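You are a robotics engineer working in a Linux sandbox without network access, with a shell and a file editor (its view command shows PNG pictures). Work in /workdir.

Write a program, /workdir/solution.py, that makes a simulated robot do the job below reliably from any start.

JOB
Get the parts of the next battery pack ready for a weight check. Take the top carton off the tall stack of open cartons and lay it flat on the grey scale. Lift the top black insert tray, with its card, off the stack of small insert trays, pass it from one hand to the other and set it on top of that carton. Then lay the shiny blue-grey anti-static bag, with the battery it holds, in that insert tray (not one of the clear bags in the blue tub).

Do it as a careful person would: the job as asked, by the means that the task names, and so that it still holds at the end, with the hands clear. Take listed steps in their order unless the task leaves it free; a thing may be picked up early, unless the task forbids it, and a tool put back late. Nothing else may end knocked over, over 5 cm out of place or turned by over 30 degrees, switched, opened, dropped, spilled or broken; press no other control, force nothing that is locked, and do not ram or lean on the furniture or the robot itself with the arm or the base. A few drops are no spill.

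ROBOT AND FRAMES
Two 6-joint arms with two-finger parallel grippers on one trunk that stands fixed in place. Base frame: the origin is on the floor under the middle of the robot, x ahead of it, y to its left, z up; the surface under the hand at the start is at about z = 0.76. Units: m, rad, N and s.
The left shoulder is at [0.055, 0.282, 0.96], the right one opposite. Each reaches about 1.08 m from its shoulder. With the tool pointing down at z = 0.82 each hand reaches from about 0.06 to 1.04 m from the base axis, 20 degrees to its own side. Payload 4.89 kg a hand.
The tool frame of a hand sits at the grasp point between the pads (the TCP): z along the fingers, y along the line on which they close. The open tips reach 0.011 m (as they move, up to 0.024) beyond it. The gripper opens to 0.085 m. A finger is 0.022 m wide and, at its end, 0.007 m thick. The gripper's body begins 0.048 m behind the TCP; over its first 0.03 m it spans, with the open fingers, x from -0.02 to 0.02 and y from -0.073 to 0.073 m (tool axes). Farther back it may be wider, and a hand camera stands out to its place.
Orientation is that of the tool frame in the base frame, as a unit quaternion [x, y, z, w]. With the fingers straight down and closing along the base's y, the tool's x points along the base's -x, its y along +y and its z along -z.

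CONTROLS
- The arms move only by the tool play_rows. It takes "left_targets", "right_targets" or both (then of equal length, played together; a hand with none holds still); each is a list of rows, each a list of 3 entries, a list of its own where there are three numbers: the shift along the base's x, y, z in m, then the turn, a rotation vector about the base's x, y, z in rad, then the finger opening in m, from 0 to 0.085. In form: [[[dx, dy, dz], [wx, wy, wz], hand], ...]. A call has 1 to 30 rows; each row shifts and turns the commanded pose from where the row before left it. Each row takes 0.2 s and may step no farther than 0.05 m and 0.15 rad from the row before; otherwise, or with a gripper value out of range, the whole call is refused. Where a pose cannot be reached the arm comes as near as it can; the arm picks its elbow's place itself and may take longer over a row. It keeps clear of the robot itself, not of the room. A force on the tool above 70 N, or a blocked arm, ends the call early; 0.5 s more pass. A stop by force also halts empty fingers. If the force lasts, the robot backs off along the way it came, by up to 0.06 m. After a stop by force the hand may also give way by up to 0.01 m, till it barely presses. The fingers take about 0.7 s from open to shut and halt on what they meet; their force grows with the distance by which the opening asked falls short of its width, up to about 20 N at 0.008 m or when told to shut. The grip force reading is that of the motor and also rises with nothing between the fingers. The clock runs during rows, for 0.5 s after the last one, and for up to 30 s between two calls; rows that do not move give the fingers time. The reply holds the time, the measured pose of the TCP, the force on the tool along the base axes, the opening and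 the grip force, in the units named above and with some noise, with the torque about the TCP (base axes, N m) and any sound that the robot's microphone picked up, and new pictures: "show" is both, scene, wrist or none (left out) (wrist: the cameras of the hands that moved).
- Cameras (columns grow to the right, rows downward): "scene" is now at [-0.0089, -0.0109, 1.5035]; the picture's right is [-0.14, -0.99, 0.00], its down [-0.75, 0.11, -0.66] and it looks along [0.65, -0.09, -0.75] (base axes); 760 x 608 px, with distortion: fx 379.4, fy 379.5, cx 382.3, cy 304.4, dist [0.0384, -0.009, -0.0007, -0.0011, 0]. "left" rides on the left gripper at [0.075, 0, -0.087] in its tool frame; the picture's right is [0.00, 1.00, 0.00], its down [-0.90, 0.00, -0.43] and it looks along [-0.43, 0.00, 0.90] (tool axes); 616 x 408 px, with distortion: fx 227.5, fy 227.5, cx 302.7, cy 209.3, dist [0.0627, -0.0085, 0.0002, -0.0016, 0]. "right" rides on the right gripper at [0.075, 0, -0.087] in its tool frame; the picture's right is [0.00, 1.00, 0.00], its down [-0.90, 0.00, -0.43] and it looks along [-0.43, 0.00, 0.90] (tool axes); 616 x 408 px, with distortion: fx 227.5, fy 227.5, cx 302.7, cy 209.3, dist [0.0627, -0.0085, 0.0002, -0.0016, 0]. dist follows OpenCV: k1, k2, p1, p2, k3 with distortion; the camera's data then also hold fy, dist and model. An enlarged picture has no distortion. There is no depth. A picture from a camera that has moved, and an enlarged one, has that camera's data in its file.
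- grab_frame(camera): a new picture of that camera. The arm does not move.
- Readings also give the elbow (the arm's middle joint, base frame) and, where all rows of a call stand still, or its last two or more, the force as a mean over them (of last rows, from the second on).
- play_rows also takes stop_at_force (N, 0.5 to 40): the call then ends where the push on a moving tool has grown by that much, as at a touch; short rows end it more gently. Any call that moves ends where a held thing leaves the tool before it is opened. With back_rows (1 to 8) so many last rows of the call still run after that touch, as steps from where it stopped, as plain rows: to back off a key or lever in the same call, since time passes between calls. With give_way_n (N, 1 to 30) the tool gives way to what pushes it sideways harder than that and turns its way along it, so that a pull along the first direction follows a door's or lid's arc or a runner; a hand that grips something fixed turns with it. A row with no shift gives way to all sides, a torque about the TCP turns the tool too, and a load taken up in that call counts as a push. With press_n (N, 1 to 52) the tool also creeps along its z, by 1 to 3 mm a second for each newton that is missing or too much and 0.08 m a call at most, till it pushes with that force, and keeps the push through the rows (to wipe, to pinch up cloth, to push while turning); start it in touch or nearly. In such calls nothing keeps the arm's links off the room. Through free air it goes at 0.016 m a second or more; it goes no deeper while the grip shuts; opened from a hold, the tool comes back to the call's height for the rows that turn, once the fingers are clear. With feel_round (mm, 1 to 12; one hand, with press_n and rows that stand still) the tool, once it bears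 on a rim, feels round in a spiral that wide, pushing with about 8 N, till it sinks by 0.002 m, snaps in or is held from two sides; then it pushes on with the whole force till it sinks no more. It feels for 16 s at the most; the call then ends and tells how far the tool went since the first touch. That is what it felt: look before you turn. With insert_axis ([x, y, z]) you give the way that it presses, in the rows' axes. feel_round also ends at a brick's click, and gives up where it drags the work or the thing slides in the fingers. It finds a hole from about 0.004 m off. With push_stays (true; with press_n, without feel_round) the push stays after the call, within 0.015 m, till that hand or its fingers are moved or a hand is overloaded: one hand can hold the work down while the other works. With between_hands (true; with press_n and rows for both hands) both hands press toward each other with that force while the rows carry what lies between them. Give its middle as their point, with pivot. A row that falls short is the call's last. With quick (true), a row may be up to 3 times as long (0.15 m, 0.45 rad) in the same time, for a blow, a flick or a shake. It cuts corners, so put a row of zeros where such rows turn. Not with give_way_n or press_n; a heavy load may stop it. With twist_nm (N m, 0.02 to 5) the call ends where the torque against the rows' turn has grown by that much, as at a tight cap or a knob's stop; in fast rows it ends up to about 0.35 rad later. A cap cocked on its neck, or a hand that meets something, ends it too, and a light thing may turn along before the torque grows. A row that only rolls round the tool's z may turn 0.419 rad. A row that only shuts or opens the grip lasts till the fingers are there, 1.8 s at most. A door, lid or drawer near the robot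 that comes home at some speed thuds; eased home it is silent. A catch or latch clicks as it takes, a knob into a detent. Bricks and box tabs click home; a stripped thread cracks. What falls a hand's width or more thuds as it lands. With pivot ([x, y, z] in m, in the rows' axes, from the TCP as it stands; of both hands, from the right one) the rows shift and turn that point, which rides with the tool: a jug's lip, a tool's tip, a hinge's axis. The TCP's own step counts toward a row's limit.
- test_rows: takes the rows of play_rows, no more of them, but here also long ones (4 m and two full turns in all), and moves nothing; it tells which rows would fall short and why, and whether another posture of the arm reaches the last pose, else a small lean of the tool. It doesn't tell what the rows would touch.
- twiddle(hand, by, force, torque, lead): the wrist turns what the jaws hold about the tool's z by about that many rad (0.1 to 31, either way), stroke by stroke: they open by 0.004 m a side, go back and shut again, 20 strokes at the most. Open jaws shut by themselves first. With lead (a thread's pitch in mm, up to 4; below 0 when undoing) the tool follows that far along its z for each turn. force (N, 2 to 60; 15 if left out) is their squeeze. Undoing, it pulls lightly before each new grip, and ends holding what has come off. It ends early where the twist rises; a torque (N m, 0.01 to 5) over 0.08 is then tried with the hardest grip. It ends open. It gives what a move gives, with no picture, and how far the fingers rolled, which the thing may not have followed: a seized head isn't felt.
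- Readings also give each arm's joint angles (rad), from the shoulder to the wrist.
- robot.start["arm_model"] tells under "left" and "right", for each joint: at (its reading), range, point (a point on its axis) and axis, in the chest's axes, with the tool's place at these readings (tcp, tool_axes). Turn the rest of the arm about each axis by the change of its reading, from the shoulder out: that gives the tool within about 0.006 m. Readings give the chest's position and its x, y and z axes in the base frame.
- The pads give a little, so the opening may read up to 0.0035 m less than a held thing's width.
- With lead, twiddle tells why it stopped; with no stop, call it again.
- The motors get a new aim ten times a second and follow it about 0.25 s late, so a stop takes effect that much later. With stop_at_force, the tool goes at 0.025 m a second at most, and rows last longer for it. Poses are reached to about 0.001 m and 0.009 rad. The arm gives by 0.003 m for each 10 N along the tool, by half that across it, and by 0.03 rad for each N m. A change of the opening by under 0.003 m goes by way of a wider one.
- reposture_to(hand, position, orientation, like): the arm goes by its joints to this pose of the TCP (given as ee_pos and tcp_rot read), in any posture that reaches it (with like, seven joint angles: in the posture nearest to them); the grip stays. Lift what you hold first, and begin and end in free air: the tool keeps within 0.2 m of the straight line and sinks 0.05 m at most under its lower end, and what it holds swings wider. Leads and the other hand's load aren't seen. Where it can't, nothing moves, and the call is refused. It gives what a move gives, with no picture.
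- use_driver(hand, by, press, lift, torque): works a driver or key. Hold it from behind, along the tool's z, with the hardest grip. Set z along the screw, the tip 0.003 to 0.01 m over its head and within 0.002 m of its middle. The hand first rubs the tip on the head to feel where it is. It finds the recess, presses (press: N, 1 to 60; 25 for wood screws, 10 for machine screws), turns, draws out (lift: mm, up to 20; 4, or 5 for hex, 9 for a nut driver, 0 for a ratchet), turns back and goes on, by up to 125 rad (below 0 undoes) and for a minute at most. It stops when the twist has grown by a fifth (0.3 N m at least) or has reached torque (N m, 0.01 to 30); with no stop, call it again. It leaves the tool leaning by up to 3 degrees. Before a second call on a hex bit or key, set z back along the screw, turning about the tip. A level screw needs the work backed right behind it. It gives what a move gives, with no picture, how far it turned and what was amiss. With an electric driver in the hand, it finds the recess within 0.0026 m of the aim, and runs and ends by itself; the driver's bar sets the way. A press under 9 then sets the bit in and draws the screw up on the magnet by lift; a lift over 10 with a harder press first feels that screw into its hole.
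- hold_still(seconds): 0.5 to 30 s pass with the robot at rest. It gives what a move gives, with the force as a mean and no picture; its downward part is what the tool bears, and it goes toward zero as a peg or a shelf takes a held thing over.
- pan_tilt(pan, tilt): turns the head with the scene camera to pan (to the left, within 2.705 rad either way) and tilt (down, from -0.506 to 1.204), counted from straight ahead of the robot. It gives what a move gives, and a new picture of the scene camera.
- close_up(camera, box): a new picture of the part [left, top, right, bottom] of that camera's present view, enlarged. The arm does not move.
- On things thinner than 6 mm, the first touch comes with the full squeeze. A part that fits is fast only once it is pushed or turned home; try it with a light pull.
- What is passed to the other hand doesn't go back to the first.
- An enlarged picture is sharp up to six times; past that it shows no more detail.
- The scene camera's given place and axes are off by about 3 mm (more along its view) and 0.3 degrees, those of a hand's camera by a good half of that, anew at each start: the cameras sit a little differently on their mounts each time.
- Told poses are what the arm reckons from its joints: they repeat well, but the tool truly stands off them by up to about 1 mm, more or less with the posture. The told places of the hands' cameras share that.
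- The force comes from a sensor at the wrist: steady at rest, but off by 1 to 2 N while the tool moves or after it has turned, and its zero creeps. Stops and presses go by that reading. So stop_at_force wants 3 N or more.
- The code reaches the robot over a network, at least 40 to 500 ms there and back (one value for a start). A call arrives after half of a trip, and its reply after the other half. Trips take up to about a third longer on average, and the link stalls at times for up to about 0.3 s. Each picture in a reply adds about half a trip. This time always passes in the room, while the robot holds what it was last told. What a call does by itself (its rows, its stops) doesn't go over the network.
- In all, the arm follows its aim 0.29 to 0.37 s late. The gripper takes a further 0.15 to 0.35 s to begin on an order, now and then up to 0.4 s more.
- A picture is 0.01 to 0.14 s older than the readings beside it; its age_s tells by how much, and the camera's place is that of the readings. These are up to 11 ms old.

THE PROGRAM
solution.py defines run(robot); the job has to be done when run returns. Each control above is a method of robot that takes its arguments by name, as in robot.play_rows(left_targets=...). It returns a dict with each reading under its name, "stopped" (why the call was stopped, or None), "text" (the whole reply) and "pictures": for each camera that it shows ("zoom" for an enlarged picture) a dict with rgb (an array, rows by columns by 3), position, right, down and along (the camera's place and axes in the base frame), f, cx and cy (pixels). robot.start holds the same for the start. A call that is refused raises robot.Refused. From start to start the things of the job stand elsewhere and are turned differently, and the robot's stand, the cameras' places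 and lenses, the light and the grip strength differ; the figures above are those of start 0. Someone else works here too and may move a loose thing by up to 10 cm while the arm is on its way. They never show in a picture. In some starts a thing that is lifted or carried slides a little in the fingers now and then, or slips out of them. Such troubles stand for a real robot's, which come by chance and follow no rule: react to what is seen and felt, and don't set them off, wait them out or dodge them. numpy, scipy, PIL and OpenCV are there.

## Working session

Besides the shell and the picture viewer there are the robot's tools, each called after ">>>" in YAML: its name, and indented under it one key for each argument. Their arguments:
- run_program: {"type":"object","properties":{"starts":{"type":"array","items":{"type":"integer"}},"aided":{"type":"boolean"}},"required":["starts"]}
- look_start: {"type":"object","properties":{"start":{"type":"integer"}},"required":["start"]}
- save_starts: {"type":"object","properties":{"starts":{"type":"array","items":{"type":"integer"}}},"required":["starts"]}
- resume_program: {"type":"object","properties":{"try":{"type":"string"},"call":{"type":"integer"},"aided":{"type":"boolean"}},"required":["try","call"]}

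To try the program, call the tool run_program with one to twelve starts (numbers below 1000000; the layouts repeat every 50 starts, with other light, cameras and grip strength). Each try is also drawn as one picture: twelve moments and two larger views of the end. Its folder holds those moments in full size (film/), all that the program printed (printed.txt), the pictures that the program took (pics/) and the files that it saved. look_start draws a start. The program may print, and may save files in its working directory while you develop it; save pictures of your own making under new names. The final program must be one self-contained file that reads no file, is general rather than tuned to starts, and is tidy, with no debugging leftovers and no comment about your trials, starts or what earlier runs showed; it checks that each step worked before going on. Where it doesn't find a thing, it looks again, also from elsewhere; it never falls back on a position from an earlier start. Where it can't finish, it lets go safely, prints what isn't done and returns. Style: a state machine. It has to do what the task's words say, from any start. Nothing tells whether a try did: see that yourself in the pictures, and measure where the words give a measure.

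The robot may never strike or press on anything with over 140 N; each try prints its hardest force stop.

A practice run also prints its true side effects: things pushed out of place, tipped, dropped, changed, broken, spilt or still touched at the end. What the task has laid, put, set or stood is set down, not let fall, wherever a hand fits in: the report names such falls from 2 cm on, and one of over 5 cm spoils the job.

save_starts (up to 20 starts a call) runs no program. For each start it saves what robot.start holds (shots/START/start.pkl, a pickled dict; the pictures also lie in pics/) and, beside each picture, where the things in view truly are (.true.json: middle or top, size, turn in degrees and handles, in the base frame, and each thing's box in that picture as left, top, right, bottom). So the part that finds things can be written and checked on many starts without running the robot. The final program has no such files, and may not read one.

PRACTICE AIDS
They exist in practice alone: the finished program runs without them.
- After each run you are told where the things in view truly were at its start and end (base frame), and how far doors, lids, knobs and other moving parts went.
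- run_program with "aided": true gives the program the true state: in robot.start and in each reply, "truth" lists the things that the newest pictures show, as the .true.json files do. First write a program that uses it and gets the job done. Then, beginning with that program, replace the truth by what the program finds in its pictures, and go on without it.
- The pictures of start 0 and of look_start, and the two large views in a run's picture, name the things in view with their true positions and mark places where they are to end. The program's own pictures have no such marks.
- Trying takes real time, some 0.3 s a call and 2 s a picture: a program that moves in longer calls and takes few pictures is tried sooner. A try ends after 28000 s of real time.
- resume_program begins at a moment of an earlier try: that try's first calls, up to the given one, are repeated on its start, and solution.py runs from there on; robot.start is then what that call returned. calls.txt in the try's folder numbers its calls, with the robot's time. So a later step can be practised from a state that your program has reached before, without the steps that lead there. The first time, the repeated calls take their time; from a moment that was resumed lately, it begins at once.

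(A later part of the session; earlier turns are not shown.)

View /workdir/shots/0/pics/000_scene.png

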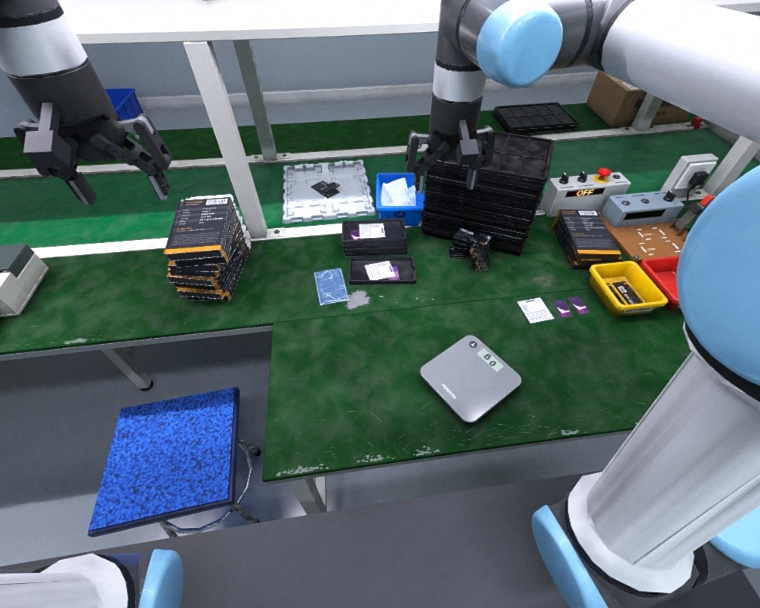

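```bash
cd /workdir && cat > tab.py <<'E'
import json,pickle,sys,glob
import numpy as np
for s in range(30):
    d=pickle.load(open(f'shots/{s}/start.pkl','rb'))
    T={}
    for c in ['scene','left','right']:
        for t in json.load(open(f'shots/{s}/pics/000_{c}.true.json'))['things']:
            T[(t['name'],tuple(t.get('centre',t.get('top'))))]=t
    print('==',s,d['left_ee_pos'],d['right_ee_pos'],d['chest position'],d['head pan, tilt'],d['pictures']['scene']['position'],d['pictures']['scene']['f'],d['pictures']['left']['f'])
    for (n,c),t in sorted(T.items()):
        if n in('battery carton','check scale','insert tray'): print('   ',n,c,t['size'],t['yaw'],t['tilt'],t['foot_top_z'])
        elif 'bag' in n:
            k=np.array(t['corners']); e=k[0]-k[3]
            print('   ',n,c,np.round(np.degrees(np.arctan2(e[1],e[0]))),np.linalg.norm(e).round(3),np.linalg.norm(k[0]-k[1]).round(3),t['top_z'])
        elif 'button' in n: print('   ',n,c)
E
python3 tab.py
```

```text
== 0 [0.4919, 0.2689, 1.2099] [0.5862, -0.2071, 1.1275] [0.0002, -0.0001, 0.96] [-0.14, 0.855] [-0.0089 -0.0109  1.5035] 379.4 227.5
    battery carton (0.76, 0.302, 0.954) [0.109, 0.198, 0.02] -90.0 0 [0.944, 0.964]
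    battery carton (0.79, 0.325, 0.934) [0.109, 0.198, 0.02] -88.0 0 [0.923, 0.944]
    check scale (0.391, -0.257, 0.769) [0.16, 0.17, 0.018] 29.0 0 [0.76, 0.778]
    check scale tare button (0.467, -0.286, 0.779)
    front filled anti-static bag (0.716, 0.031, 0.764) 6.0 0.125 0.075 0.77
    insert tray (0.753, -0.115, 0.767) [0.187, 0.1, 0.014] -98.0 0 [0.76, 0.773]
    insert tray (0.877, -0.107, 0.807) [0.187, 0.1, 0.014] -94.0 0 [0.8, 0.814]
== 1 [0.5627, 0.3098, 1.1228] [0.4632, -0.1033, 1.1769] [-0.0, -0.0001, 0.96] [0.028, 0.799] [-0.0054  0.0022  1.508 ] 340.2 227.5
    battery carton (0.76, 0.302, 0.954) [0.109, 0.198, 0.02] -90.0 0 [0.944, 0.964]
    battery carton (0.785, 0.309, 0.913) [0.109, 0.198, 0.02] -90.0 0 [0.903, 0.923]
    battery carton (0.787, 0.33, 0.852) [0.109, 0.198, 0.02] -105.0 0 [0.841, 0.862]
    battery carton (0.788, 0.321, 0.893) [0.109, 0.198, 0.02] -97.0 0 [0.882, 0.903]
    battery carton (0.79, 0.325, 0.934) [0.109, 0.198, 0.02] -88.0 0 [0.923, 0.944]
    battery carton (0.792, 0.325, 0.872) [0.109, 0.198, 0.02] -101.0 0 [0.862, 0.882]
    battery carton (0.8, 0.334, 0.791) [0.109, 0.198, 0.02] -104.0 0 [0.78, 0.801]
    battery carton (0.809, 0.33, 0.77) [0.109, 0.198, 0.02] -100.0 0 [0.76, 0.78]
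    battery carton (0.811, 0.339, 0.811) [0.109, 0.198, 0.02] -105.0 0 [0.801, 0.821]
    battery carton (0.814, 0.337, 0.831) [0.109, 0.198, 0.02] -106.0 0 [0.821, 0.842]
    check scale (0.387, -0.06, 0.769) [0.16, 0.17, 0.018] 171.0 0 [0.76, 0.778]
    front filled anti-static bag (0.716, 0.031, 0.764) 6.0 0.125 0.075 0.77
    insert tray (0.877, -0.107, 0.807) [0.187, 0.1, 0.014] -94.0 0 [0.8, 0.814]
== 2 [0.516, 0.2185, 1.1389] [0.5196, -0.2092, 1.1156] [-0.0001, 0.0001, 0.9599] [-0.215, 0.759] [-0.0054 -0.0175  1.5112] 356.5 227.5
    battery carton (0.76, 0.202, 0.954) [0.109, 0.198, 0.02] -90.0 0 [0.944, 0.964]
    battery carton (0.785, 0.209, 0.913) [0.109, 0.198, 0.02] -90.0 0 [0.903, 0.923]
    battery carton (0.787, 0.23, 0.852) [0.109, 0.198, 0.02] -105.0 0 [0.841, 0.862]
    battery carton (0.788, 0.22, 0.893) [0.109, 0.198, 0.02] -97.0 0 [0.882, 0.903]
    battery carton (0.79, 0.225, 0.934) [0.109, 0.198, 0.02] -88.0 0 [0.923, 0.944]
    battery carton (0.792, 0.224, 0.872) [0.109, 0.198, 0.02] -101.0 0 [0.862, 0.882]
    battery carton (0.814, 0.237, 0.831) [0.109, 0.198, 0.02] -106.0 0 [0.821, 0.842]
    check scale (0.444, -0.386, 0.769) [0.16, 0.17, 0.018] 46.0 0 [0.76, 0.778]
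    check scale tare button (0.525, -0.393, 0.779)
    front filled anti-static bag (0.716, -0.069, 0.764) 6.0 0.125 0.075 0.77
    insert tray (0.753, -0.215, 0.767) [0.187, 0.1, 0.014] -98.0 0 [0.76, 0.773]
    insert tray (0.877, -0.207, 0.807) [0.187, 0.1, 0.014] -94.0 0 [0.8, 0.814]
== 3 [0.5554, 0.2663, 1.1256] [0.5337, -0.1701, 1.1812] [-0.0001, -0.0001, 0.96] [-0.098, 0.777] [-0.0047 -0.0079  1.5097] 321.4 227.5
    battery carton (0.76, 0.252, 0.954) [0.109, 0.198, 0.02] -90.0 0 [0.944, 0.964]
    battery carton (0.785, 0.259, 0.913) [0.109, 0.198, 0.02] -90.0 0 [0.903, 0.923]
    battery carton (0.787, 0.28, 0.852) [0.109, 0.198, 0.02] -105.0 0 [0.841, 0.862]
    battery carton (0.788, 0.271, 0.893) [0.109, 0.198, 0.02] -97.0 0 [0.882, 0.903]
    battery carton (0.79, 0.275, 0.934) [0.109, 0.198, 0.02] -88.0 0 [0.923, 0.944]
    battery carton (0.792, 0.275, 0.872) [0.109, 0.198, 0.02] -101.0 0 [0.862, 0.882]
    battery carton (0.8, 0.284, 0.791) [0.109, 0.198, 0.02] -104.0 0 [0.78, 0.801]
    battery carton (0.811, 0.289, 0.811) [0.109, 0.198, 0.02] -105.0 0 [0.801, 0.821]
    battery carton (0.814, 0.287, 0.831) [0.109, 0.198, 0.02] -106.0 0 [0.821, 0.842]
    check scale (0.42, -0.171, 0.769) [0.16, 0.17, 0.018] 165.0 0 [0.76, 0.778]
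    front filled anti-static bag (0.716, -0.019, 0.764) 6.0 0.125 0.075 0.77
    insert tray (0.877, -0.157, 0.807) [0.187, 0.1, 0.014] -94.0 0 [0.8, 0.814]
== 4 [0.5698, 0.2528, 1.1625] [0.5223, -0.2023, 1.1291] [-0.0001, -0.0003, 0.96] [-0.188, 0.998] [-0.0174 -0.0131  1.493 ] 288.4 227.5
    battery carton (0.76, 0.252, 0.954) [0.109, 0.198, 0.02] -90.0 0 [0.944, 0.964]
    battery carton (0.785, 0.259, 0.913) [0.109, 0.198, 0.02] -90.0 0 [0.903, 0.923]
    battery carton (0.787, 0.28, 0.852) [0.109, 0.198, 0.02] -105.0 0 [0.841, 0.862]
    battery carton (0.788, 0.27, 0.893) [0.109, 0.198, 0.02] -97.0 0 [0.882, 0.903]
    battery carton (0.79, 0.275, 0.934) [0.109, 0.198, 0.02] -88.0 0 [0.923, 0.944]
    battery carton (0.792, 0.274, 0.872) [0.109, 0.198, 0.02] -101.0 0 [0.862, 0.882]
    battery carton (0.811, 0.289, 0.811) [0.109, 0.198, 0.02] -105.0 0 [0.801, 0.821]
    battery carton (0.814, 0.287, 0.831) [0.109, 0.198, 0.02] -106.0 0 [0.821, 0.842]
    check scale (0.426, -0.227, 0.769) [0.16, 0.17, 0.018] -156.0 0 [0.76, 0.778]
    check scale tare button (0.353, -0.191, 0.779)
    front filled anti-static bag (0.716, -0.019, 0.764) 6.0 0.125 0.075 0.77
    insert tray (0.877, -0.157, 0.807) [0.187, 0.1, 0.014] -94.0 0 [0.8, 0.814]
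== 5 [0.517, 0.2168, 1.156] [0.5225, -0.2021, 1.1605] [0.0001, 0.0, 0.9601] [-0.267, 0.773] [-0.0071 -0.0215  1.51  ] 292.0 227.5
    battery carton (0.76, 0.252, 0.954) [0.109, 0.198, 0.02] -90.0 0 [0.944, 0.964]
    battery carton (0.785, 0.259, 0.913) [0.109, 0.198, 0.02] -90.0 0 [0.903, 0.923]
    battery carton (0.787, 0.28, 0.852) [0.109, 0.198, 0.02] -105.0 0 [0.841, 0.862]
    battery carton (0.788, 0.27, 0.893) [0.109, 0.198, 0.02] -97.0 0 [0.882, 0.903]
    battery carton (0.79, 0.275, 0.934) [0.109, 0.198, 0.02] -88.0 0 [0.923, 0.944]
    battery carton (0.792, 0.274, 0.872) [0.109, 0.198, 0.02] -101.0 0 [0.862, 0.882]
    battery carton (0.814, 0.287, 0.831) [0.109, 0.198, 0.02] -106.0 0 [0.821, 0.842]
    check scale (0.522, -0.358, 0.769) [0.16, 0.17, 0.018] -82.0 0 [0.76, 0.778]
    check scale tare button (0.467, -0.418, 0.779)
    front filled anti-static bag (0.716, -0.019, 0.764) 6.0 0.125 0.075 0.77
    insert tray (0.877, -0.157, 0.807) [0.187, 0.1, 0.014] -94.0 0 [0.8, 0.814]
== 6 [0.5396, 0.153, 1.1295] [0.5279, -0.2822, 1.192] [-0.0001, 0.0002, 0.96] [-0.065, 0.948] [-0.0133 -0.0047  1.4965] 302.4 227.5
    battery carton (0.76, 0.202, 0.954) [0.109, 0.198, 0.02] -90.0 0 [0.944, 0.964]
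    battery carton (0.785, 0.209, 0.913) [0.109, 0.198, 0.02] -90.0 0 [0.903, 0.923]
    battery carton (0.787, 0.23, 0.852) [0.109, 0.198, 0.02] -105.0 0 [0.841, 0.862]
    battery carton (0.788, 0.22, 0.893) [0.109, 0.198, 0.02] -97.0 0 [0.882, 0.903]
    battery carton (0.79, 0.225, 0.934) [0.109, 0.198, 0.02] -88.0 0 [0.923, 0.944]
    battery carton (0.792, 0.224, 0.872) [0.109, 0.198, 0.02] -101.0 0 [0.862, 0.882]
    battery carton (0.8, 0.234, 0.791) [0.109, 0.198, 0.02] -104.0 0 [0.78, 0.801]
    battery carton (0.811, 0.239, 0.811) [0.109, 0.198, 0.02] -105.0 0 [0.801, 0.821]
    battery carton (0.814, 0.237, 0.831) [0.109, 0.198, 0.02] -106.0 0 [0.821, 0.842]
    check scale (0.46, -0.309, 0.769) [0.16, 0.17, 0.018] -151.0 0 [0.76, 0.778]
    front filled anti-static bag (0.716, -0.069, 0.764) 6.0 0.125 0.075 0.77
    insert tray (0.877, -0.207, 0.807) [0.187, 0.1, 0.014] -94.0 0 [0.8, 0.814]
== 7 [0.4986, 0.2582, 1.1067] [0.6419, -0.309, 1.1253] [0.0001, 0.0, 0.9598] [0.044, 0.901] [-0.0105  0.0033  1.5001] 290.5 227.5
    battery carton (0.76, 0.252, 0.954) [0.109, 0.198, 0.02] -90.0 0 [0.944, 0.964]
    battery carton (0.785, 0.259, 0.913) [0.109, 0.198, 0.02] -90.0 0 [0.903, 0.923]
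    battery carton (0.788, 0.27, 0.893) [0.109, 0.198, 0.02] -97.0 0 [0.882, 0.903]
    battery carton (0.79, 0.275, 0.934) [0.109, 0.198, 0.02] -88.0 0 [0.923, 0.944]
    check scale (0.463, -0.352, 0.769) [0.16, 0.17, 0.018] -166.0 0 [0.76, 0.778]
    front filled anti-static bag (0.716, -0.019, 0.764) 6.0 0.125 0.075 0.77
    insert tray (0.877, -0.157, 0.807) [0.187, 0.1, 0.014] -94.0 0 [0.8, 0.814]
== 8 [0.5715, 0.334, 1.1678] [0.5497, -0.1102, 1.1299] [-0.0001, -0.0001, 0.96] [0.093, 0.82] [-0.0066  0.0074  1.5063] 376.3 227.5
    battery carton (0.76, 0.302, 0.954) [0.109, 0.198, 0.02] -90.0 0 [0.944, 0.964]
    battery carton (0.785, 0.309, 0.913) [0.109, 0.198, 0.02] -90.0 0 [0.903, 0.923]
    battery carton (0.787, 0.33, 0.852) [0.109, 0.198, 0.02] -105.0 0 [0.841, 0.862]
    battery carton (0.788, 0.321, 0.893) [0.109, 0.198, 0.02] -97.0 0 [0.882, 0.903]
    battery carton (0.79, 0.325, 0.934) [0.109, 0.198, 0.02] -88.0 0 [0.923, 0.944]
    battery carton (0.792, 0.325, 0.872) [0.109, 0.198, 0.02] -101.0 0 [0.862, 0.882]
    battery carton (0.814, 0.337, 0.831) [0.109, 0.198, 0.02] -106.0 0 [0.821, 0.842]
    check scale (0.393, 0.043, 0.769) [0.16, 0.17, 0.018] -48.0 0 [0.76, 0.778]
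    check scale tare button (0.382, -0.037, 0.779)
    front filled anti-static bag (0.716, 0.031, 0.764) 6.0 0.125 0.075 0.77
    insert tray (0.753, -0.114, 0.767) [0.187, 0.1, 0.014] -97.0 0 [0.76, 0.773]
    insert tray (0.877, -0.107, 0.807) [0.187, 0.1, 0.014] -94.0 0 [0.8, 0.814]
== 9 [0.5149, 0.2215, 1.1696] [0.4993, -0.2542, 1.1763] [0.0001, -0.0002, 0.9601] [-0.222, 0.881] [-0.0113 -0.0168  1.5015] 287.5 227.5
    battery carton (0.76, 0.202, 0.954) [0.109, 0.198, 0.02] -90.0 0 [0.944, 0.964]
    battery carton (0.785, 0.209, 0.913) [0.109, 0.198, 0.02] -90.0 0 [0.903, 0.923]
    battery carton (0.787, 0.23, 0.852) [0.109, 0.198, 0.02] -105.0 0 [0.841, 0.862]
    battery carton (0.788, 0.22, 0.893) [0.109, 0.198, 0.02] -97.0 0 [0.882, 0.903]
    battery carton (0.79, 0.225, 0.934) [0.109, 0.198, 0.02] -88.0 0 [0.923, 0.944]
    battery carton (0.792, 0.224, 0.872) [0.109, 0.198, 0.02] -101.0 0 [0.862, 0.882]
    check scale (0.445, -0.109, 0.769) [0.16, 0.17, 0.018] 153.0 0 [0.76, 0.778]
    front filled anti-static bag (0.716, -0.069, 0.764) 6.0 0.125 0.075 0.77
    insert tray (0.877, -0.207, 0.807) [0.187, 0.1, 0.014] -94.0 0 [0.8, 0.814]
== 10 [0.5646, 0.2644, 1.1053] [0.54, -0.1475, 1.1193] [-0.0, -0.0001, 0.9601] [0.106, 0.901] [-0.0109  0.008   1.5   ] 335.3 227.5
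    battery carton (0.81, 0.252, 0.954) [0.109, 0.198, 0.02] -90.0 0 [0.944, 0.964]
    battery carton (0.835, 0.259, 0.913) [0.109, 0.198, 0.02] -90.0 0 [0.903, 0.923]
    battery carton (0.837, 0.28, 0.852) [0.109, 0.198, 0.02] -105.0 0 [0.841, 0.862]
    battery carton (0.838, 0.271, 0.893) [0.109, 0.198, 0.02] -97.0 0 [0.882, 0.903]
    battery carton (0.84, 0.275, 0.934) [0.109, 0.198, 0.02] -88.0 0 [0.923, 0.944]
    battery carton (0.842, 0.275, 0.872) [0.109, 0.198, 0.02] -101.0 0 [0.862, 0.882]
    battery carton (0.85, 0.284, 0.791) [0.109, 0.198, 0.02] -104.0 0 [0.78, 0.801]
    battery carton (0.861, 0.289, 0.811) [0.109, 0.198, 0.02] -105.0 0 [0.801, 0.821]
    battery carton (0.864, 0.287, 0.831) [0.109, 0.198, 0.02] -106.0 0 [0.821, 0.842]
    check scale (0.372, 0.024, 0.769) [0.16, 0.17, 0.018] 152.0 0 [0.76, 0.778]
    check scale tare button (0.356, 0.104, 0.779)
    front filled anti-static bag (0.766, -0.019, 0.764) 6.0 0.125 0.075 0.77
    insert tray (0.927, -0.157, 0.807) [0.187, 0.1, 0.014] -94.0 0 [0.8, 0.814]
== 11 [0.502, 0.2495, 1.2089] [0.4428, -0.1698, 1.211] [0.0001, 0.0, 0.9601] [0.03, 0.922] [-0.0117  0.0022  1.4985] 364.9 227.5
    battery carton (0.76, 0.252, 0.954) [0.109, 0.198, 0.02] -90.0 0 [0.944, 0.964]
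    battery carton (0.785, 0.259, 0.913) [0.109, 0.198, 0.02] -90.0 0 [0.903, 0.923]
    battery carton (0.788, 0.271, 0.893) [0.109, 0.198, 0.02] -97.0 0 [0.882, 0.903]
    battery carton (0.79, 0.275, 0.934) [0.109, 0.198, 0.02] -88.0 0 [0.923, 0.944]
    battery carton (0.792, 0.275, 0.872) [0.109, 0.198, 0.02] -101.0 0 [0.862, 0.882]
    check scale (0.399, -0.069, 0.769) [0.16, 0.17, 0.018] -136.0 0 [0.76, 0.778]
    front filled anti-static bag (0.716, -0.019, 0.764) 6.0 0.125 0.075 0.77
    insert tray (0.877, -0.157, 0.807) [0.187, 0.1, 0.014] -94.0 0 [0.8, 0.814]
== 12 [0.4783, 0.2926, 1.1263] [0.5273, -0.1904, 1.1703] [-0.0001, -0.0002, 0.96] [-0.096, 0.873] [-0.0093 -0.0074  1.5021] 391.4 227.5
    battery carton (0.76, 0.302, 0.954) [0.109, 0.198, 0.02] -90.0 0 [0.944, 0.964]
    battery carton (0.785, 0.309, 0.913) [0.109, 0.198, 0.02] -90.0 0 [0.903, 0.923]
    battery carton (0.788, 0.32, 0.893) [0.109, 0.198, 0.02] -97.0 0 [0.882, 0.903]
    battery carton (0.788, 0.33, 0.852) [0.109, 0.198, 0.02] -105.0 0 [0.841, 0.862]
    battery carton (0.79, 0.325, 0.934) [0.109, 0.198, 0.02] -88.0 0 [0.923, 0.944]
    battery carton (0.792, 0.324, 0.872) [0.109, 0.198, 0.02] -101.0 0 [0.862, 0.882]
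    battery carton (0.814, 0.337, 0.831) [0.109, 0.198, 0.02] -106.0 0 [0.821, 0.842]
    check scale (0.328, -0.307, 0.769) [0.16, 0.17, 0.018] -39.0 0 [0.76, 0.778]
    front filled anti-static bag (0.716, 0.031, 0.764) 6.0 0.125 0.075 0.77
    insert tray (0.877, -0.107, 0.807) [0.187, 0.1, 0.014] -94.0 0 [0.8, 0.814]
== 13 [0.6372, 0.2629, 1.1179] [0.5218, -0.2051, 1.161] [-0.0, 0.0, 0.96] [0.066, 0.675] [-3.0000e-04  5.8000e-03  1.5182e+00] 282.6 227.5
    battery carton (0.76, 0.302, 0.954) [0.109, 0.198, 0.02] -90.0 0 [0.944, 0.964]
    battery carton (0.785, 0.309, 0.913) [0.109, 0.198, 0.02] -90.0 0 [0.903, 0.923]
    battery carton (0.788, 0.32, 0.893) [0.109, 0.198, 0.02] -97.0 0 [0.882, 0.903]
    battery carton (0.788, 0.33, 0.852) [0.109, 0.198, 0.02] -105.0 0 [0.841, 0.862]
    battery carton (0.79, 0.325, 0.934) [0.109, 0.198, 0.02] -88.0 0 [0.923, 0.944]
    battery carton (0.792, 0.324, 0.872) [0.109, 0.198, 0.02] -101.0 0 [0.862, 0.882]
    battery carton (0.8, 0.334, 0.791) [0.109, 0.198, 0.02] -104.0 0 [0.78, 0.801]
    battery carton (0.811, 0.339, 0.811) [0.109, 0.198, 0.02] -105.0 0 [0.801, 0.821]
    battery carton (0.814, 0.337, 0.831) [0.109, 0.198, 0.02] -106.0 0 [0.821, 0.842]
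    check scale (0.58, -0.235, 0.769) [0.16, 0.17, 0.018] 176.0 0 [0.76, 0.778]
    front filled anti-static bag (0.716, 0.031, 0.764) 6.0 0.125 0.075 0.77
    insert tray (0.877, -0.107, 0.807) [0.187, 0.1, 0.014] -94.0 0 [0.8, 0.814]
== 14 [0.5703, 0.2528, 1.1369] [0.4998, -0.253, 1.1653] [-0.0, 0.0001, 0.9599] [0.131, 0.768] [-0.0046  0.0107  1.5105] 328.3 227.5
    battery carton (0.81, 0.252, 0.954) [0.109, 0.198, 0.02] -90.0 0 [0.944, 0.964]
    battery carton (0.835, 0.259, 0.913) [0.109, 0.198, 0.02] -90.0 0 [0.903, 0.923]
    battery carton (0.837, 0.28, 0.852) [0.109, 0.198, 0.02] -105.0 0 [0.841, 0.862]
    battery carton (0.838, 0.27, 0.893) [0.109, 0.198, 0.02] -97.0 0 [0.882, 0.903]
    battery carton (0.84, 0.275, 0.934) [0.109, 0.198, 0.02] -88.0 0 [0.923, 0.944]
    battery carton (0.842, 0.274, 0.872) [0.109, 0.198, 0.02] -101.0 0 [0.862, 0.882]
    battery carton (0.85, 0.284, 0.791) [0.109, 0.198, 0.02] -104.0 0 [0.78, 0.801]
    battery carton (0.861, 0.289, 0.811) [0.109, 0.198, 0.02] -105.0 0 [0.801, 0.821]
    battery carton (0.864, 0.287, 0.831) [0.109, 0.198, 0.02] -106.0 0 [0.821, 0.842]
    check scale (0.571, -0.236, 0.769) [0.16, 0.17, 0.018] 49.0 0 [0.76, 0.778]
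    check scale tare button (0.652, -0.238, 0.779)
    front filled anti-static bag (0.766, -0.019, 0.764) 6.0 0.125 0.075 0.77
    insert tray (0.927, -0.157, 0.807) [0.187, 0.1, 0.014] -94.0 0 [0.8, 0.814]
== 15 [0.5826, 0.3036, 1.1331] [0.5116, -0.2293, 1.1739] [0.0, 0.0, 0.96] [0.171, 0.852] [-0.009   0.0134  1.5037] 378.6 227.5
    battery carton (0.76, 0.252, 0.954) [0.109, 0.198, 0.02] -90.0 0 [0.944, 0.964]
    battery carton (0.785, 0.259, 0.913) [0.109, 0.198, 0.02] -90.0 0 [0.903, 0.923]
    battery carton (0.787, 0.28, 0.852) [0.109, 0.198, 0.02] -105.0 0 [0.841, 0.862]
    battery carton (0.788, 0.27, 0.893) [0.109, 0.198, 0.02] -97.0 0 [0.882, 0.903]
    battery carton (0.79, 0.275, 0.934) [0.109, 0.198, 0.02] -88.0 0 [0.923, 0.944]
    battery carton (0.792, 0.274, 0.872) [0.109, 0.198, 0.02] -101.0 0 [0.862, 0.882]
    battery carton (0.8, 0.284, 0.791) [0.109, 0.198, 0.02] -104.0 0 [0.78, 0.801]
    battery carton (0.811, 0.289, 0.811) [0.109, 0.198, 0.02] -105.0 0 [0.801, 0.821]
    battery carton (0.814, 0.287, 0.831) [0.109, 0.198, 0.02] -106.0 0 [0.821, 0.842]
    check scale (0.399, -0.086, 0.769) [0.16, 0.17, 0.018] -170.0 0 [0.76, 0.778]
    front filled anti-static bag (0.716, -0.019, 0.764) 6.0 0.125 0.075 0.77
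    insert tray (0.877, -0.157, 0.807) [0.187, 0.1, 0.014] -94.0 0 [0.8, 0.814]
== 16 [0.4526, 0.142, 1.1983] [0.5307, -0.181, 1.1965] [0.0, -0.0, 0.9602] [-0.051, 0.887] [-0.0098 -0.0038  1.5011] 358.1 227.5
    battery carton (0.76, 0.252, 0.954) [0.109, 0.198, 0.02] -90.0 0 [0.944, 0.964]
    battery carton (0.79, 0.275, 0.934) [0.109, 0.198, 0.02] -88.0 0 [0.923, 0.944]
    check scale (0.493, -0.317, 0.769) [0.16, 0.17, 0.018] 1.0 0 [0.76, 0.778]
    front filled anti-static bag (0.716, -0.019, 0.764) 6.0 0.125 0.075 0.77
    insert tray (0.877, -0.157, 0.807) [0.187, 0.1, 0.014] -94.0 0 [0.8, 0.814]
== 17 [0.5131, 0.2267, 1.1967] [0.5136, -0.2243, 1.125] [-0.0, -0.0001, 0.9599] [0.14, 0.817] [-0.0069  0.0111  1.5066] 379.8 227.5
    battery carton (0.76, 0.252, 0.954) [0.109, 0.198, 0.02] -90.0 0 [0.944, 0.964]
    battery carton (0.785, 0.259, 0.913) [0.109, 0.198, 0.02] -90.0 0 [0.903, 0.923]
    battery carton (0.787, 0.28, 0.852) [0.109, 0.198, 0.02] -105.0 0 [0.841, 0.862]
    battery carton (0.788, 0.27, 0.893) [0.109, 0.198, 0.02] -97.0 0 [0.882, 0.903]
    battery carton (0.79, 0.275, 0.934) [0.109, 0.198, 0.02] -88.0 0 [0.923, 0.944]
    battery carton (0.792, 0.274, 0.872) [0.109, 0.198, 0.02] -101.0 0 [0.862, 0.882]
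    check scale (0.366, -0.178, 0.769) [0.16, 0.17, 0.018] 103.0 0 [0.76, 0.778]
    check scale tare button (0.415, -0.114, 0.779)
    front filled anti-static bag (0.716, -0.019, 0.764) 6.0 0.125 0.075 0.77
    insert tray (0.753, -0.165, 0.767) [0.187, 0.1, 0.014] -98.0 0 [0.76, 0.773]
    insert tray (0.877, -0.157, 0.807) [0.187, 0.1, 0.014] -94.0 0 [0.8, 0.814]
== 18 [0.516, 0.2192, 1.1201] [0.5897, -0.3157, 1.1167] [-0.0001, -0.0, 0.9598] [-0.222, 0.956] [-0.0155 -0.0159  1.4959] 389.2 227.5
    battery carton (0.76, 0.252, 0.954) [0.109, 0.198, 0.02] -90.0 0 [0.944, 0.964]
    battery carton (0.785, 0.259, 0.913) [0.109, 0.198, 0.02] -90.0 0 [0.903, 0.923]
    battery carton (0.788, 0.27, 0.893) [0.109, 0.198, 0.02] -97.0 0 [0.882, 0.903]
    battery carton (0.79, 0.275, 0.934) [0.109, 0.198, 0.02] -88.0 0 [0.923, 0.944]
    battery carton (0.792, 0.274, 0.872) [0.109, 0.198, 0.02] -101.0 0 [0.862, 0.882]
    check scale (0.359, -0.425, 0.769) [0.16, 0.17, 0.018] 76.0 0 [0.76, 0.778]
    front filled anti-static bag (0.716, -0.019, 0.764) 6.0 0.125 0.075 0.77
    insert tray (0.877, -0.157, 0.807) [0.187, 0.1, 0.014] -94.0 0 [0.8, 0.814]
== 19 [0.6491, 0.292, 1.1114] [0.5354, -0.1663, 1.186] [-0.0, 0.0001, 0.96] [-0.131, 0.841] [-0.008  -0.0103  1.5047] 328.5 227.5
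    battery carton (0.76, 0.252, 0.954) [0.109, 0.198, 0.02] -90.0 0 [0.944, 0.964]
    battery carton (0.785, 0.259, 0.913) [0.109, 0.198, 0.02] -90.0 0 [0.903, 0.923]
    battery carton (0.787, 0.28, 0.852) [0.109, 0.198, 0.02] -105.0 0 [0.841, 0.862]
    battery carton (0.788, 0.27, 0.893) [0.109, 0.198, 0.02] -97.0 0 [0.882, 0.903]
    battery carton (0.79, 0.275, 0.934) [0.109, 0.198, 0.02] -88.0 0 [0.923, 0.944]
    battery carton (0.792, 0.274, 0.872) [0.109, 0.198, 0.02] -101.0 0 [0.862, 0.882]
    battery carton (0.8, 0.284, 0.791) [0.109, 0.198, 0.02] -104.0 0 [0.78, 0.801]
    battery carton (0.811, 0.289, 0.811) [0.109, 0.198, 0.02] -105.0 0 [0.801, 0.821]
    battery carton (0.814, 0.287, 0.831) [0.109, 0.198, 0.02] -106.0 0 [0.821, 0.842]
    check scale (0.446, -0.144, 0.769) [0.16, 0.17, 0.018] -167.0 0 [0.76, 0.778]
    front filled anti-static bag (0.716, -0.019, 0.764) 6.0 0.125 0.075 0.77
    insert tray (0.877, -0.157, 0.807) [0.187, 0.1, 0.014] -94.0 0 [0.8, 0.814]
== 20 [0.5238, 0.1992, 1.1712] [0.4582, -0.1234, 1.1787] [-0.0, -0.0, 0.9599] [0.03, 0.728] [-0.0022  0.0025  1.5138] 311.3 227.5
    battery carton (0.81, 0.302, 0.954) [0.109, 0.198, 0.02] -90.0 0 [0.944, 0.964]
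    battery carton (0.835, 0.309, 0.913) [0.109, 0.198, 0.02] -90.0 0 [0.903, 0.923]
    battery carton (0.838, 0.321, 0.893) [0.109, 0.198, 0.02] -97.0 0 [0.882, 0.903]
    battery carton (0.84, 0.325, 0.934) [0.109, 0.198, 0.02] -88.0 0 [0.923, 0.944]
    check scale (0.636, -0.35, 0.769) [0.16, 0.17, 0.018] 90.0 0 [0.76, 0.778]
    front filled anti-static bag (0.766, 0.031, 0.764) 6.0 0.125 0.075 0.77
    insert tray (0.927, -0.107, 0.807) [0.187, 0.1, 0.014] -94.0 0 [0.8, 0.814]
== 21 [0.4627, 0.1053, 1.2074] [0.5626, -0.2859, 1.1308] [0.0, -0.0, 0.96] [-0.171, 0.892] [-0.0112 -0.0129  1.5005] 379.2 227.5
    battery carton (0.76, 0.202, 0.954) [0.109, 0.198, 0.02] -90.0 0 [0.944, 0.964]
    check scale (0.383, -0.404, 0.769) [0.16, 0.17, 0.018] 105.0 0 [0.76, 0.778]
    check scale tare button (0.429, -0.338, 0.779)
    front filled anti-static bag (0.716, -0.069, 0.764) 6.0 0.125 0.075 0.77
    insert tray (0.753, -0.215, 0.767) [0.187, 0.1, 0.014] -98.0 0 [0.76, 0.773]
    insert tray (0.877, -0.207, 0.807) [0.187, 0.1, 0.014] -94.0 0 [0.8, 0.814]
== 22 [0.4768, 0.2946, 1.1686] [0.4509, -0.1473, 1.2117] [0.0001, -0.0, 0.9599] [-0.019, 0.833] [-0.0069 -0.0016  1.5053] 337.9 227.5
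    battery carton (0.81, 0.302, 0.954) [0.109, 0.198, 0.02] -90.0 0 [0.944, 0.964]
    battery carton (0.835, 0.309, 0.913) [0.109, 0.198, 0.02] -90.0 0 [0.903, 0.923]
    battery carton (0.84, 0.325, 0.934) [0.109, 0.198, 0.02] -88.0 0 [0.923, 0.944]
    check scale (0.401, -0.025, 0.769) [0.16, 0.17, 0.018] -7.0 0 [0.76, 0.778]
    check scale tare button (0.445, -0.093, 0.779)
    front filled anti-static bag (0.766, 0.031, 0.764) 6.0 0.125 0.075 0.77
    insert tray (0.927, -0.107, 0.807) [0.187, 0.1, 0.014] -94.0 0 [0.8, 0.814]
== 23 [0.5761, 0.2889, 1.1149] [0.5116, -0.2292, 1.1465] [0.0001, -0.0001, 0.9599] [-0.161, 0.885] [-0.0107 -0.0122  1.5012] 289.9 227.5
    battery carton (0.76, 0.302, 0.954) [0.109, 0.198, 0.02] -90.0 0 [0.944, 0.964]
    battery carton (0.785, 0.309, 0.913) [0.109, 0.198, 0.02] -90.0 0 [0.903, 0.923]
    battery carton (0.788, 0.32, 0.893) [0.109, 0.198, 0.02] -97.0 0 [0.882, 0.903]
    battery carton (0.788, 0.33, 0.852) [0.109, 0.198, 0.02] -105.0 0 [0.841, 0.862]
    battery carton (0.79, 0.325, 0.934) [0.109, 0.198, 0.02] -88.0 0 [0.923, 0.944]
    battery carton (0.792, 0.324, 0.872) [0.109, 0.198, 0.02] -101.0 0 [0.862, 0.882]
    battery carton (0.8, 0.334, 0.791) [0.109, 0.198, 0.02] -104.0 0 [0.78, 0.801]
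    battery carton (0.811, 0.339, 0.811) [0.109, 0.198, 0.02] -105.0 0 [0.801, 0.821]
    battery carton (0.814, 0.337, 0.831) [0.109, 0.198, 0.02] -106.0 0 [0.821, 0.842]
    check scale (0.577, -0.25, 0.769) [0.16, 0.17, 0.018] -167.0 0 [0.76, 0.778]
    check scale tare button (0.512, -0.201, 0.779)
    front filled anti-static bag (0.716, 0.031, 0.764) 6.0 0.125 0.075 0.77
    insert tray (0.877, -0.107, 0.807) [0.187, 0.1, 0.014] -94.0 0 [0.8, 0.814]
== 24 [0.5814, 0.3312, 1.1543] [0.4643, -0.094, 1.2054] [0.0001, 0.0001, 0.9599] [0.103, 0.838] [-0.0076  0.0082  1.5049] 300.2 227.5
    battery carton (0.76, 0.302, 0.954) [0.109, 0.198, 0.02] -90.0 0 [0.944, 0.964]
    battery carton (0.785, 0.309, 0.913) [0.109, 0.198, 0.02] -90.0 0 [0.903, 0.923]
    battery carton (0.788, 0.32, 0.893) [0.109, 0.198, 0.02] -97.0 0 [0.882, 0.903]
    battery carton (0.788, 0.33, 0.852) [0.109, 0.198, 0.02] -105.0 0 [0.841, 0.862]
    battery carton (0.79, 0.325, 0.934) [0.109, 0.198, 0.02] -88.0 0 [0.923, 0.944]
    battery carton (0.792, 0.324, 0.872) [0.109, 0.198, 0.02] -101.0 0 [0.862, 0.882]
    battery carton (0.8, 0.334, 0.791) [0.109, 0.198, 0.02] -104.0 0 [0.78, 0.801]
    battery carton (0.811, 0.339, 0.811) [0.109, 0.198, 0.02] -105.0 0 [0.801, 0.821]
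    battery carton (0.814, 0.337, 0.831) [0.109, 0.198, 0.02] -106.0 0 [0.821, 0.842]
    check scale (0.424, -0.145, 0.769) [0.16, 0.17, 0.018] 60.0 0 [0.76, 0.778]
    check scale tare button (0.504, -0.132, 0.779)
    front filled anti-static bag (0.716, 0.031, 0.764) 6.0 0.125 0.075 0.77
    insert tray (0.877, -0.107, 0.807) [0.187, 0.1, 0.014] -94.0 0 [0.8, 0.814]
== 25 [0.4475, 0.1571, 1.2054] [0.5212, -0.2057, 1.1684] [0.0001, -0.0001, 0.9599] [-0.066, 0.916] [-0.0116 -0.0049  1.4989] 312.7 227.5
    battery carton (0.76, 0.202, 0.954) [0.109, 0.198, 0.02] -90.0 0 [0.944, 0.964]
    battery carton (0.785, 0.209, 0.913) [0.109, 0.198, 0.02] -90.0 0 [0.903, 0.923]
    battery carton (0.79, 0.225, 0.934) [0.109, 0.198, 0.02] -88.0 0 [0.923, 0.944]
    check scale (0.464, -0.22, 0.769) [0.16, 0.17, 0.018] 139.0 0 [0.76, 0.778]
    check scale tare button (0.466, -0.139, 0.779)
    front filled anti-static bag (0.716, -0.069, 0.764) 6.0 0.125 0.075 0.77
    insert tray (0.877, -0.207, 0.807) [0.187, 0.1, 0.014] -94.0 0 [0.8, 0.814]
== 26 [0.5003, 0.2528, 1.2076] [0.6319, -0.2688, 1.1121] [0.0001, -0.0, 0.9601] [-0.269, 0.775] [-0.0072 -0.0217  1.5099] 280.4 227.5
    battery carton (0.81, 0.252, 0.954) [0.109, 0.198, 0.02] -90.0 0 [0.944, 0.964]
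    check scale (0.427, -0.383, 0.769) [0.16, 0.17, 0.018] -38.0 0 [0.76, 0.778]
    front filled anti-static bag (0.766, -0.019, 0.764) 6.0 0.125 0.075 0.77
    insert tray (0.803, -0.165, 0.767) [0.187, 0.1, 0.014] -98.0 0 [0.76, 0.773]
    insert tray (0.927, -0.157, 0.807) [0.187, 0.1, 0.014] -94.0 0 [0.8, 0.814]
== 27 [0.5084, 0.2362, 1.2107] [0.5348, -0.1666, 1.1776] [-0.0, 0.0002, 0.9599] [-0.024, 0.881] [-0.0095 -0.0018  1.5015] 294.4 227.5
    battery carton (0.76, 0.302, 0.954) [0.109, 0.198, 0.02] -90.0 0 [0.944, 0.964]
    battery carton (0.785, 0.309, 0.913) [0.109, 0.198, 0.02] -90.0 0 [0.903, 0.923]
    battery carton (0.788, 0.321, 0.893) [0.109, 0.198, 0.02] -97.0 0 [0.882, 0.903]
    battery carton (0.79, 0.325, 0.934) [0.109, 0.198, 0.02] -88.0 0 [0.923, 0.944]
    battery carton (0.792, 0.325, 0.872) [0.109, 0.198, 0.02] -101.0 0 [0.862, 0.882]
    check scale (0.483, -0.132, 0.769) [0.16, 0.17, 0.018] -15.0 0 [0.76, 0.778]
    check scale tare button (0.517, -0.206, 0.779)
    front filled anti-static bag (0.716, 0.031, 0.764) 6.0 0.125 0.075 0.77
    insert tray (0.877, -0.107, 0.807) [0.187, 0.1, 0.014] -94.0 0 [0.8, 0.814]
== 28 [0.4467, 0.159, 1.2121] [0.565, -0.2664, 1.1628] [0.0001, 0.0, 0.9602] [-0.08, 0.716] [-0.0019 -0.0068  1.5148] 282.1 227.5
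    battery carton (0.76, 0.252, 0.954) [0.109, 0.198, 0.02] -90.0 0 [0.944, 0.964]
    check scale (0.512, -0.237, 0.769) [0.16, 0.17, 0.018] -21.0 0 [0.76, 0.778]
    check scale tare button (0.538, -0.314, 0.779)
    front filled anti-static bag (0.716, -0.019, 0.764) 6.0 0.125 0.075 0.77
    insert tray (0.877, -0.157, 0.807) [0.187, 0.1, 0.014] -94.0 0 [0.8, 0.814]
== 29 [0.4505, 0.1478, 1.197] [0.5504, -0.2411, 1.1879] [-0.0001, 0.0, 0.96] [-0.033, 0.843] [-0.0075 -0.0027  1.5045] 377.8 227.5
    battery carton (0.76, 0.252, 0.954) [0.109, 0.198, 0.02] -90.0 0 [0.944, 0.964]
    battery carton (0.79, 0.275, 0.934) [0.109, 0.198, 0.02] -88.0 0 [0.923, 0.944]
    check scale (0.541, -0.329, 0.769) [0.16, 0.17, 0.018] 5.0 0 [0.76, 0.778]
    check scale tare button (0.598, -0.386, 0.779)
    front filled anti-static bag (0.716, -0.019, 0.764) 6.0 0.125 0.075 0.77
    insert tray (0.877, -0.157, 0.807) [0.187, 0.1, 0.014] -94.0 0 [0.8, 0.814]
```

```bash
cd /workdir && mkdir -p v && python3 -c "
import cv2,numpy as np
ims=[cv2.imread(f'shots/{s}/pics/000_scene.png')[100:500,60:700] for s in range(1,10)]
cv2.imwrite('v/m.png',np.vstack([np.hstack(ims[i*3:i*3+3]) for i in range(3)]))
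"
```

```text
(no output)
```

View /workdir/v/m.png

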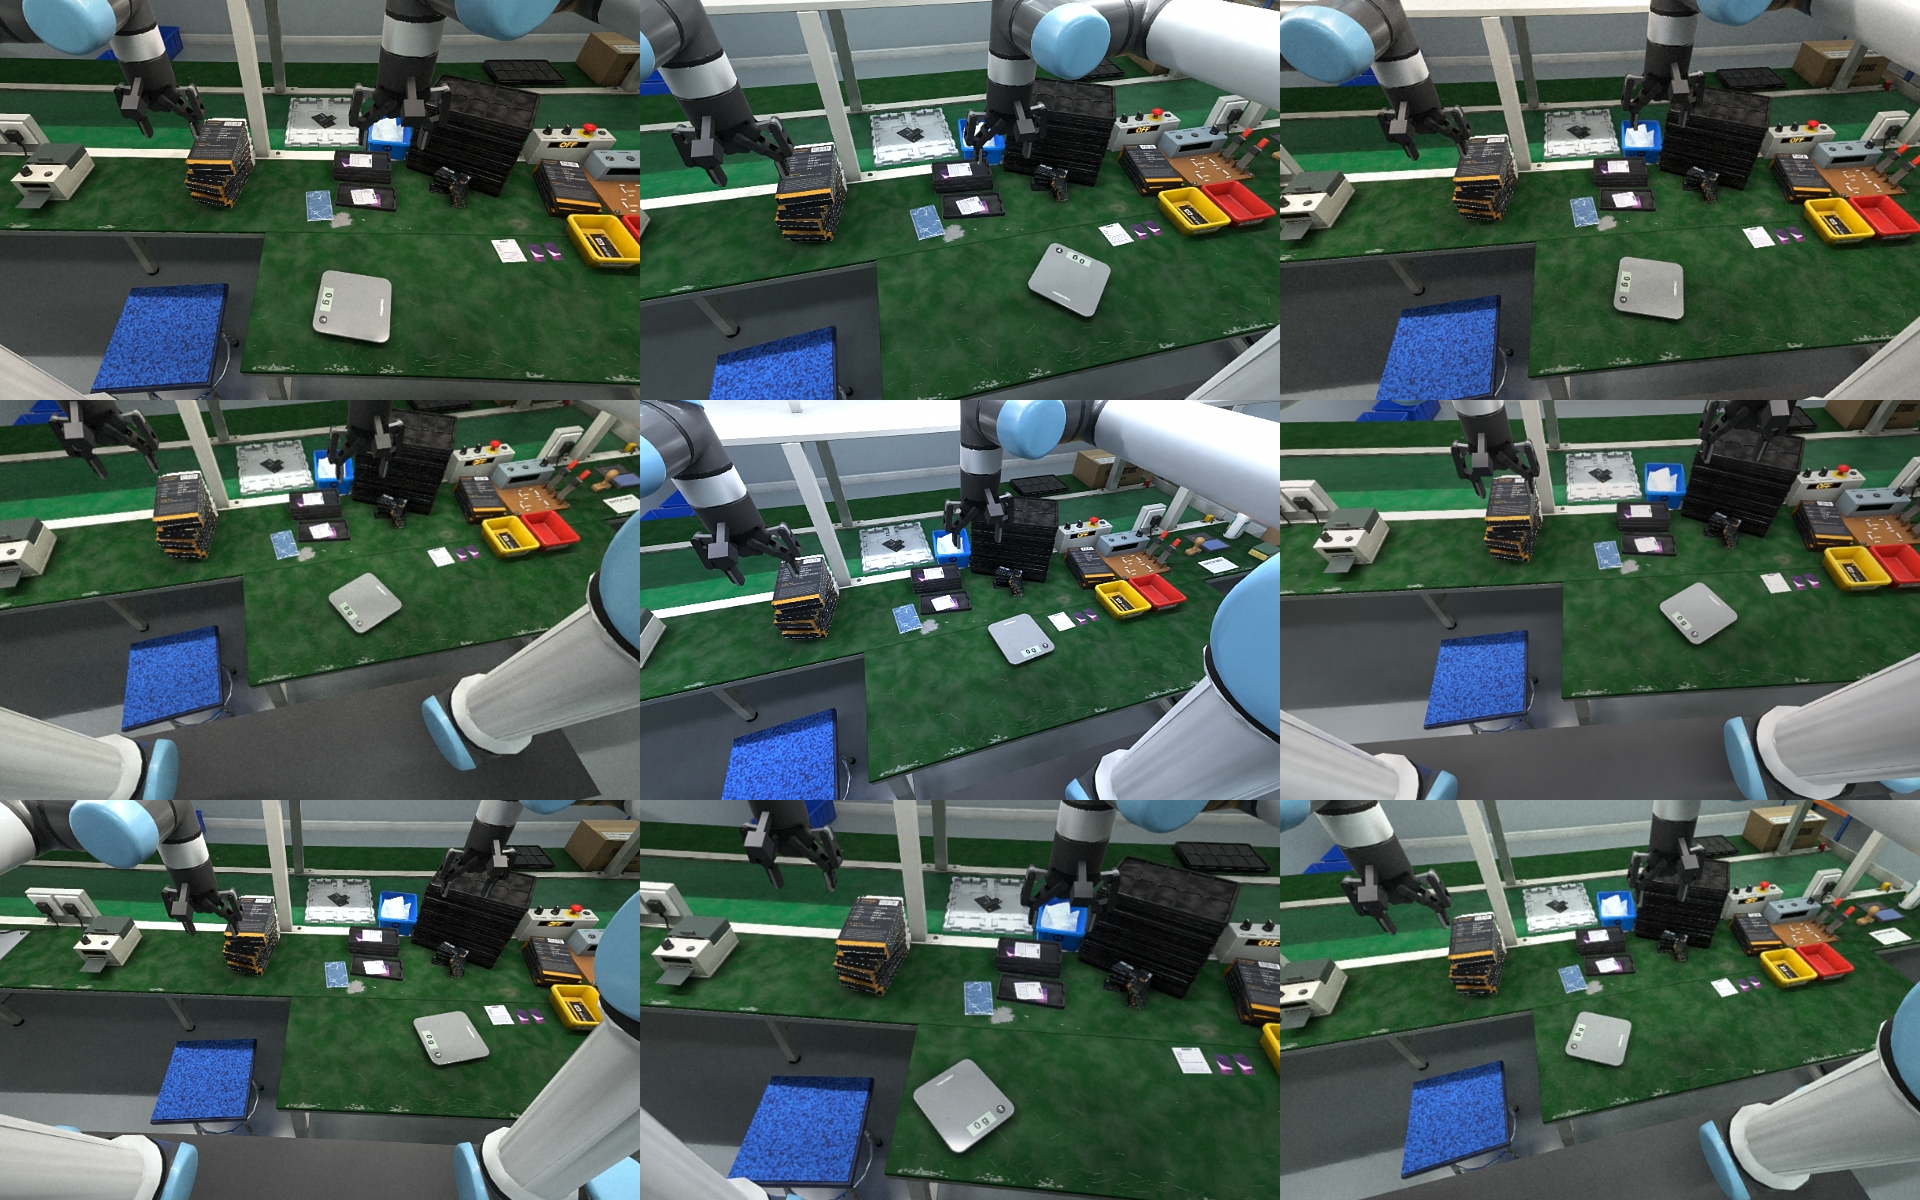

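```bash
cd /workdir && cat > lib.py <<'E'
import numpy as np, cv2, pickle
from scipy.spatial.transform import Rotation as Rot
DOWN=np.array([[-1.,0,0],[0,1,0],[0,0,-1]])
def rz(a): return Rot.from_rotvec([0,0,a]).as_matrix()
def ry(a): return Rot.from_rotvec([0,a,0]).as_matrix()
def rx(a): return Rot.from_rotvec([a,0,0]).as_matrix()
def frame(z,y):
    z=np.array(z,float);z/=np.linalg.norm(z);y=np.array(y,float);y-=z*(y@z);y/=np.linalg.norm(y)
    return np.column_stack([np.cross(y,z),y,z])
def project(p,P):
    P=np.atleast_2d(np.asarray(P,float))-p['position']
    z=P@np.asarray(p['along']);x=P@np.asarray(p['right'])/z;y=P@np.asarray(p['down'])/z
    if p.get('dist') is not None:
        k1,k2,p1,p2,k3=p['dist'];r=x*x+y*y;g=1+r*(k1+r*(k2+r*k3))
        x,y=x*g+2*p1*x*y+p2*(r+2*x*x),y*g+p1*(r+2*y*y)+2*p2*x*y
    return np.column_stack([p['cx']+p['f']*x,p['cy']+p.get('fy',p['f'])*y])
class B:
    def __init__(s,robot):
        s.r=robot;s.last=robot.start;s.open={h:min(.085,max(0,robot.start[h+'_grip_width'])) for h in('left','right')};s.n=0
    def pose(s,h): return np.array(s.last[h+'_ee_pos']),Rot.from_quat(s.last[h+'_tcp_rot']).as_matrix()
    def save(s,name,p):
        cv2.imwrite(name+'.png',p['rgb'][...,::-1]);pickle.dump(p,open(name+'.pkl','wb'))
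    def move(s,h,p=None,R=None,g=None,step=.04,turn=.12,wait=0,**kw):
        p0,R0=s.pose(h)
        d=np.zeros(3) if p is None else np.array(p)-p0
        w=np.zeros(3) if R is None else Rot.from_matrix(R@R0.T).as_rotvec()
        if g is not None:s.open[h]=g
        n=max(1,int(np.ceil(max(np.linalg.norm(d)/step,np.linalg.norm(w)/turn))))
        rows=[[list(d/n),list(w/n),s.open[h]]]*n+[[[0,0,0],[0,0,0],s.open[h]]]*wait
        for i in range(0,len(rows),30):
            s.last=s.r.play_rows(**{h+'_targets':rows[i:i+30]},**kw)
            if s.last['stopped']:print('STOP',s.last['stopped']);break
        s.rep(h)
        return s.last
    def rep(s,h):
        l=s.last;print(h,'t',l['clock'],l[h+'_ee_pos'],'F',l[h+'_wrist_force'],'T',l[h+'_ft_torque'],'w',l[h+'_grip_width'],l[h+'_grip_force'],'q',l[h+'_joint angles'])
    def grab(s,cam,name=None):
        r=s.r.grab_frame(camera=cam);p=r['pictures'][cam];s.truth=r.get('truth')
        if name:s.save(name,p)
        return p
    def zoom(s,cam,ref,P,half,name=None):
        u,v=project(ref,P)[0];H,W=ref['rgb'].shape[:2]
        a=half;b=half*H/W
        u=np.clip(u,a,W-a);v=np.clip(v,b,H-b)
        r=s.r.close_up(camera=cam,box=[int(u-a),int(v-b),int(u+a),int(v+b)]);p=r['pictures']['zoom'];s.truth=r.get('truth')
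        if name:s.save(name,p)
        return p
E
cat > e1.py <<'E'
def run(robot):
    b=B(robot)
    sc=robot.start['pictures']['scene']
    for n,P in dict(carton=(.76,.302,.92),tray=(.82,-.1,.79),scale=(.391,-.257,.77)).items():
        p=b.zoom('scene',sc,P,60,'z_'+n)
    print({k:(v if k!='rgb' else v.shape) for k,v in p.items()})
    b.move('left',[.76,.302,1.10],DOWN)
    b.grab('left','l_carton')
    b.move('right',[.86,-.107,.93],DOWN)
    p=b.grab('right','r_tray')
    b.zoom('right',p,[.877,-.107,.81],130,'r_tray_z')
    b.grab('scene','s1')
    b.move('right',[.70,.03,.88],DOWN)
    p=b.grab('right','r_bag')
    b.zoom('right',p,[.716,.031,.765],130,'r_bag_z')
    print(b.last['text'])
    b.move('left',[.5,.40,1.15],DOWN)
    b.move('right',[.78,.05,1.0],DOWN)
    b.move('right',[.80,.08,1.0],frame([0,1,-.5],[-1,0,0]))
    p=b.grab('right','r_side')
    b.zoom('right',p,[.80,.26,.95],150,'r_side_z')
    b.grab('scene','s2')
E
cat lib.py e1.py > solution.py
```

```text
(no output)
```

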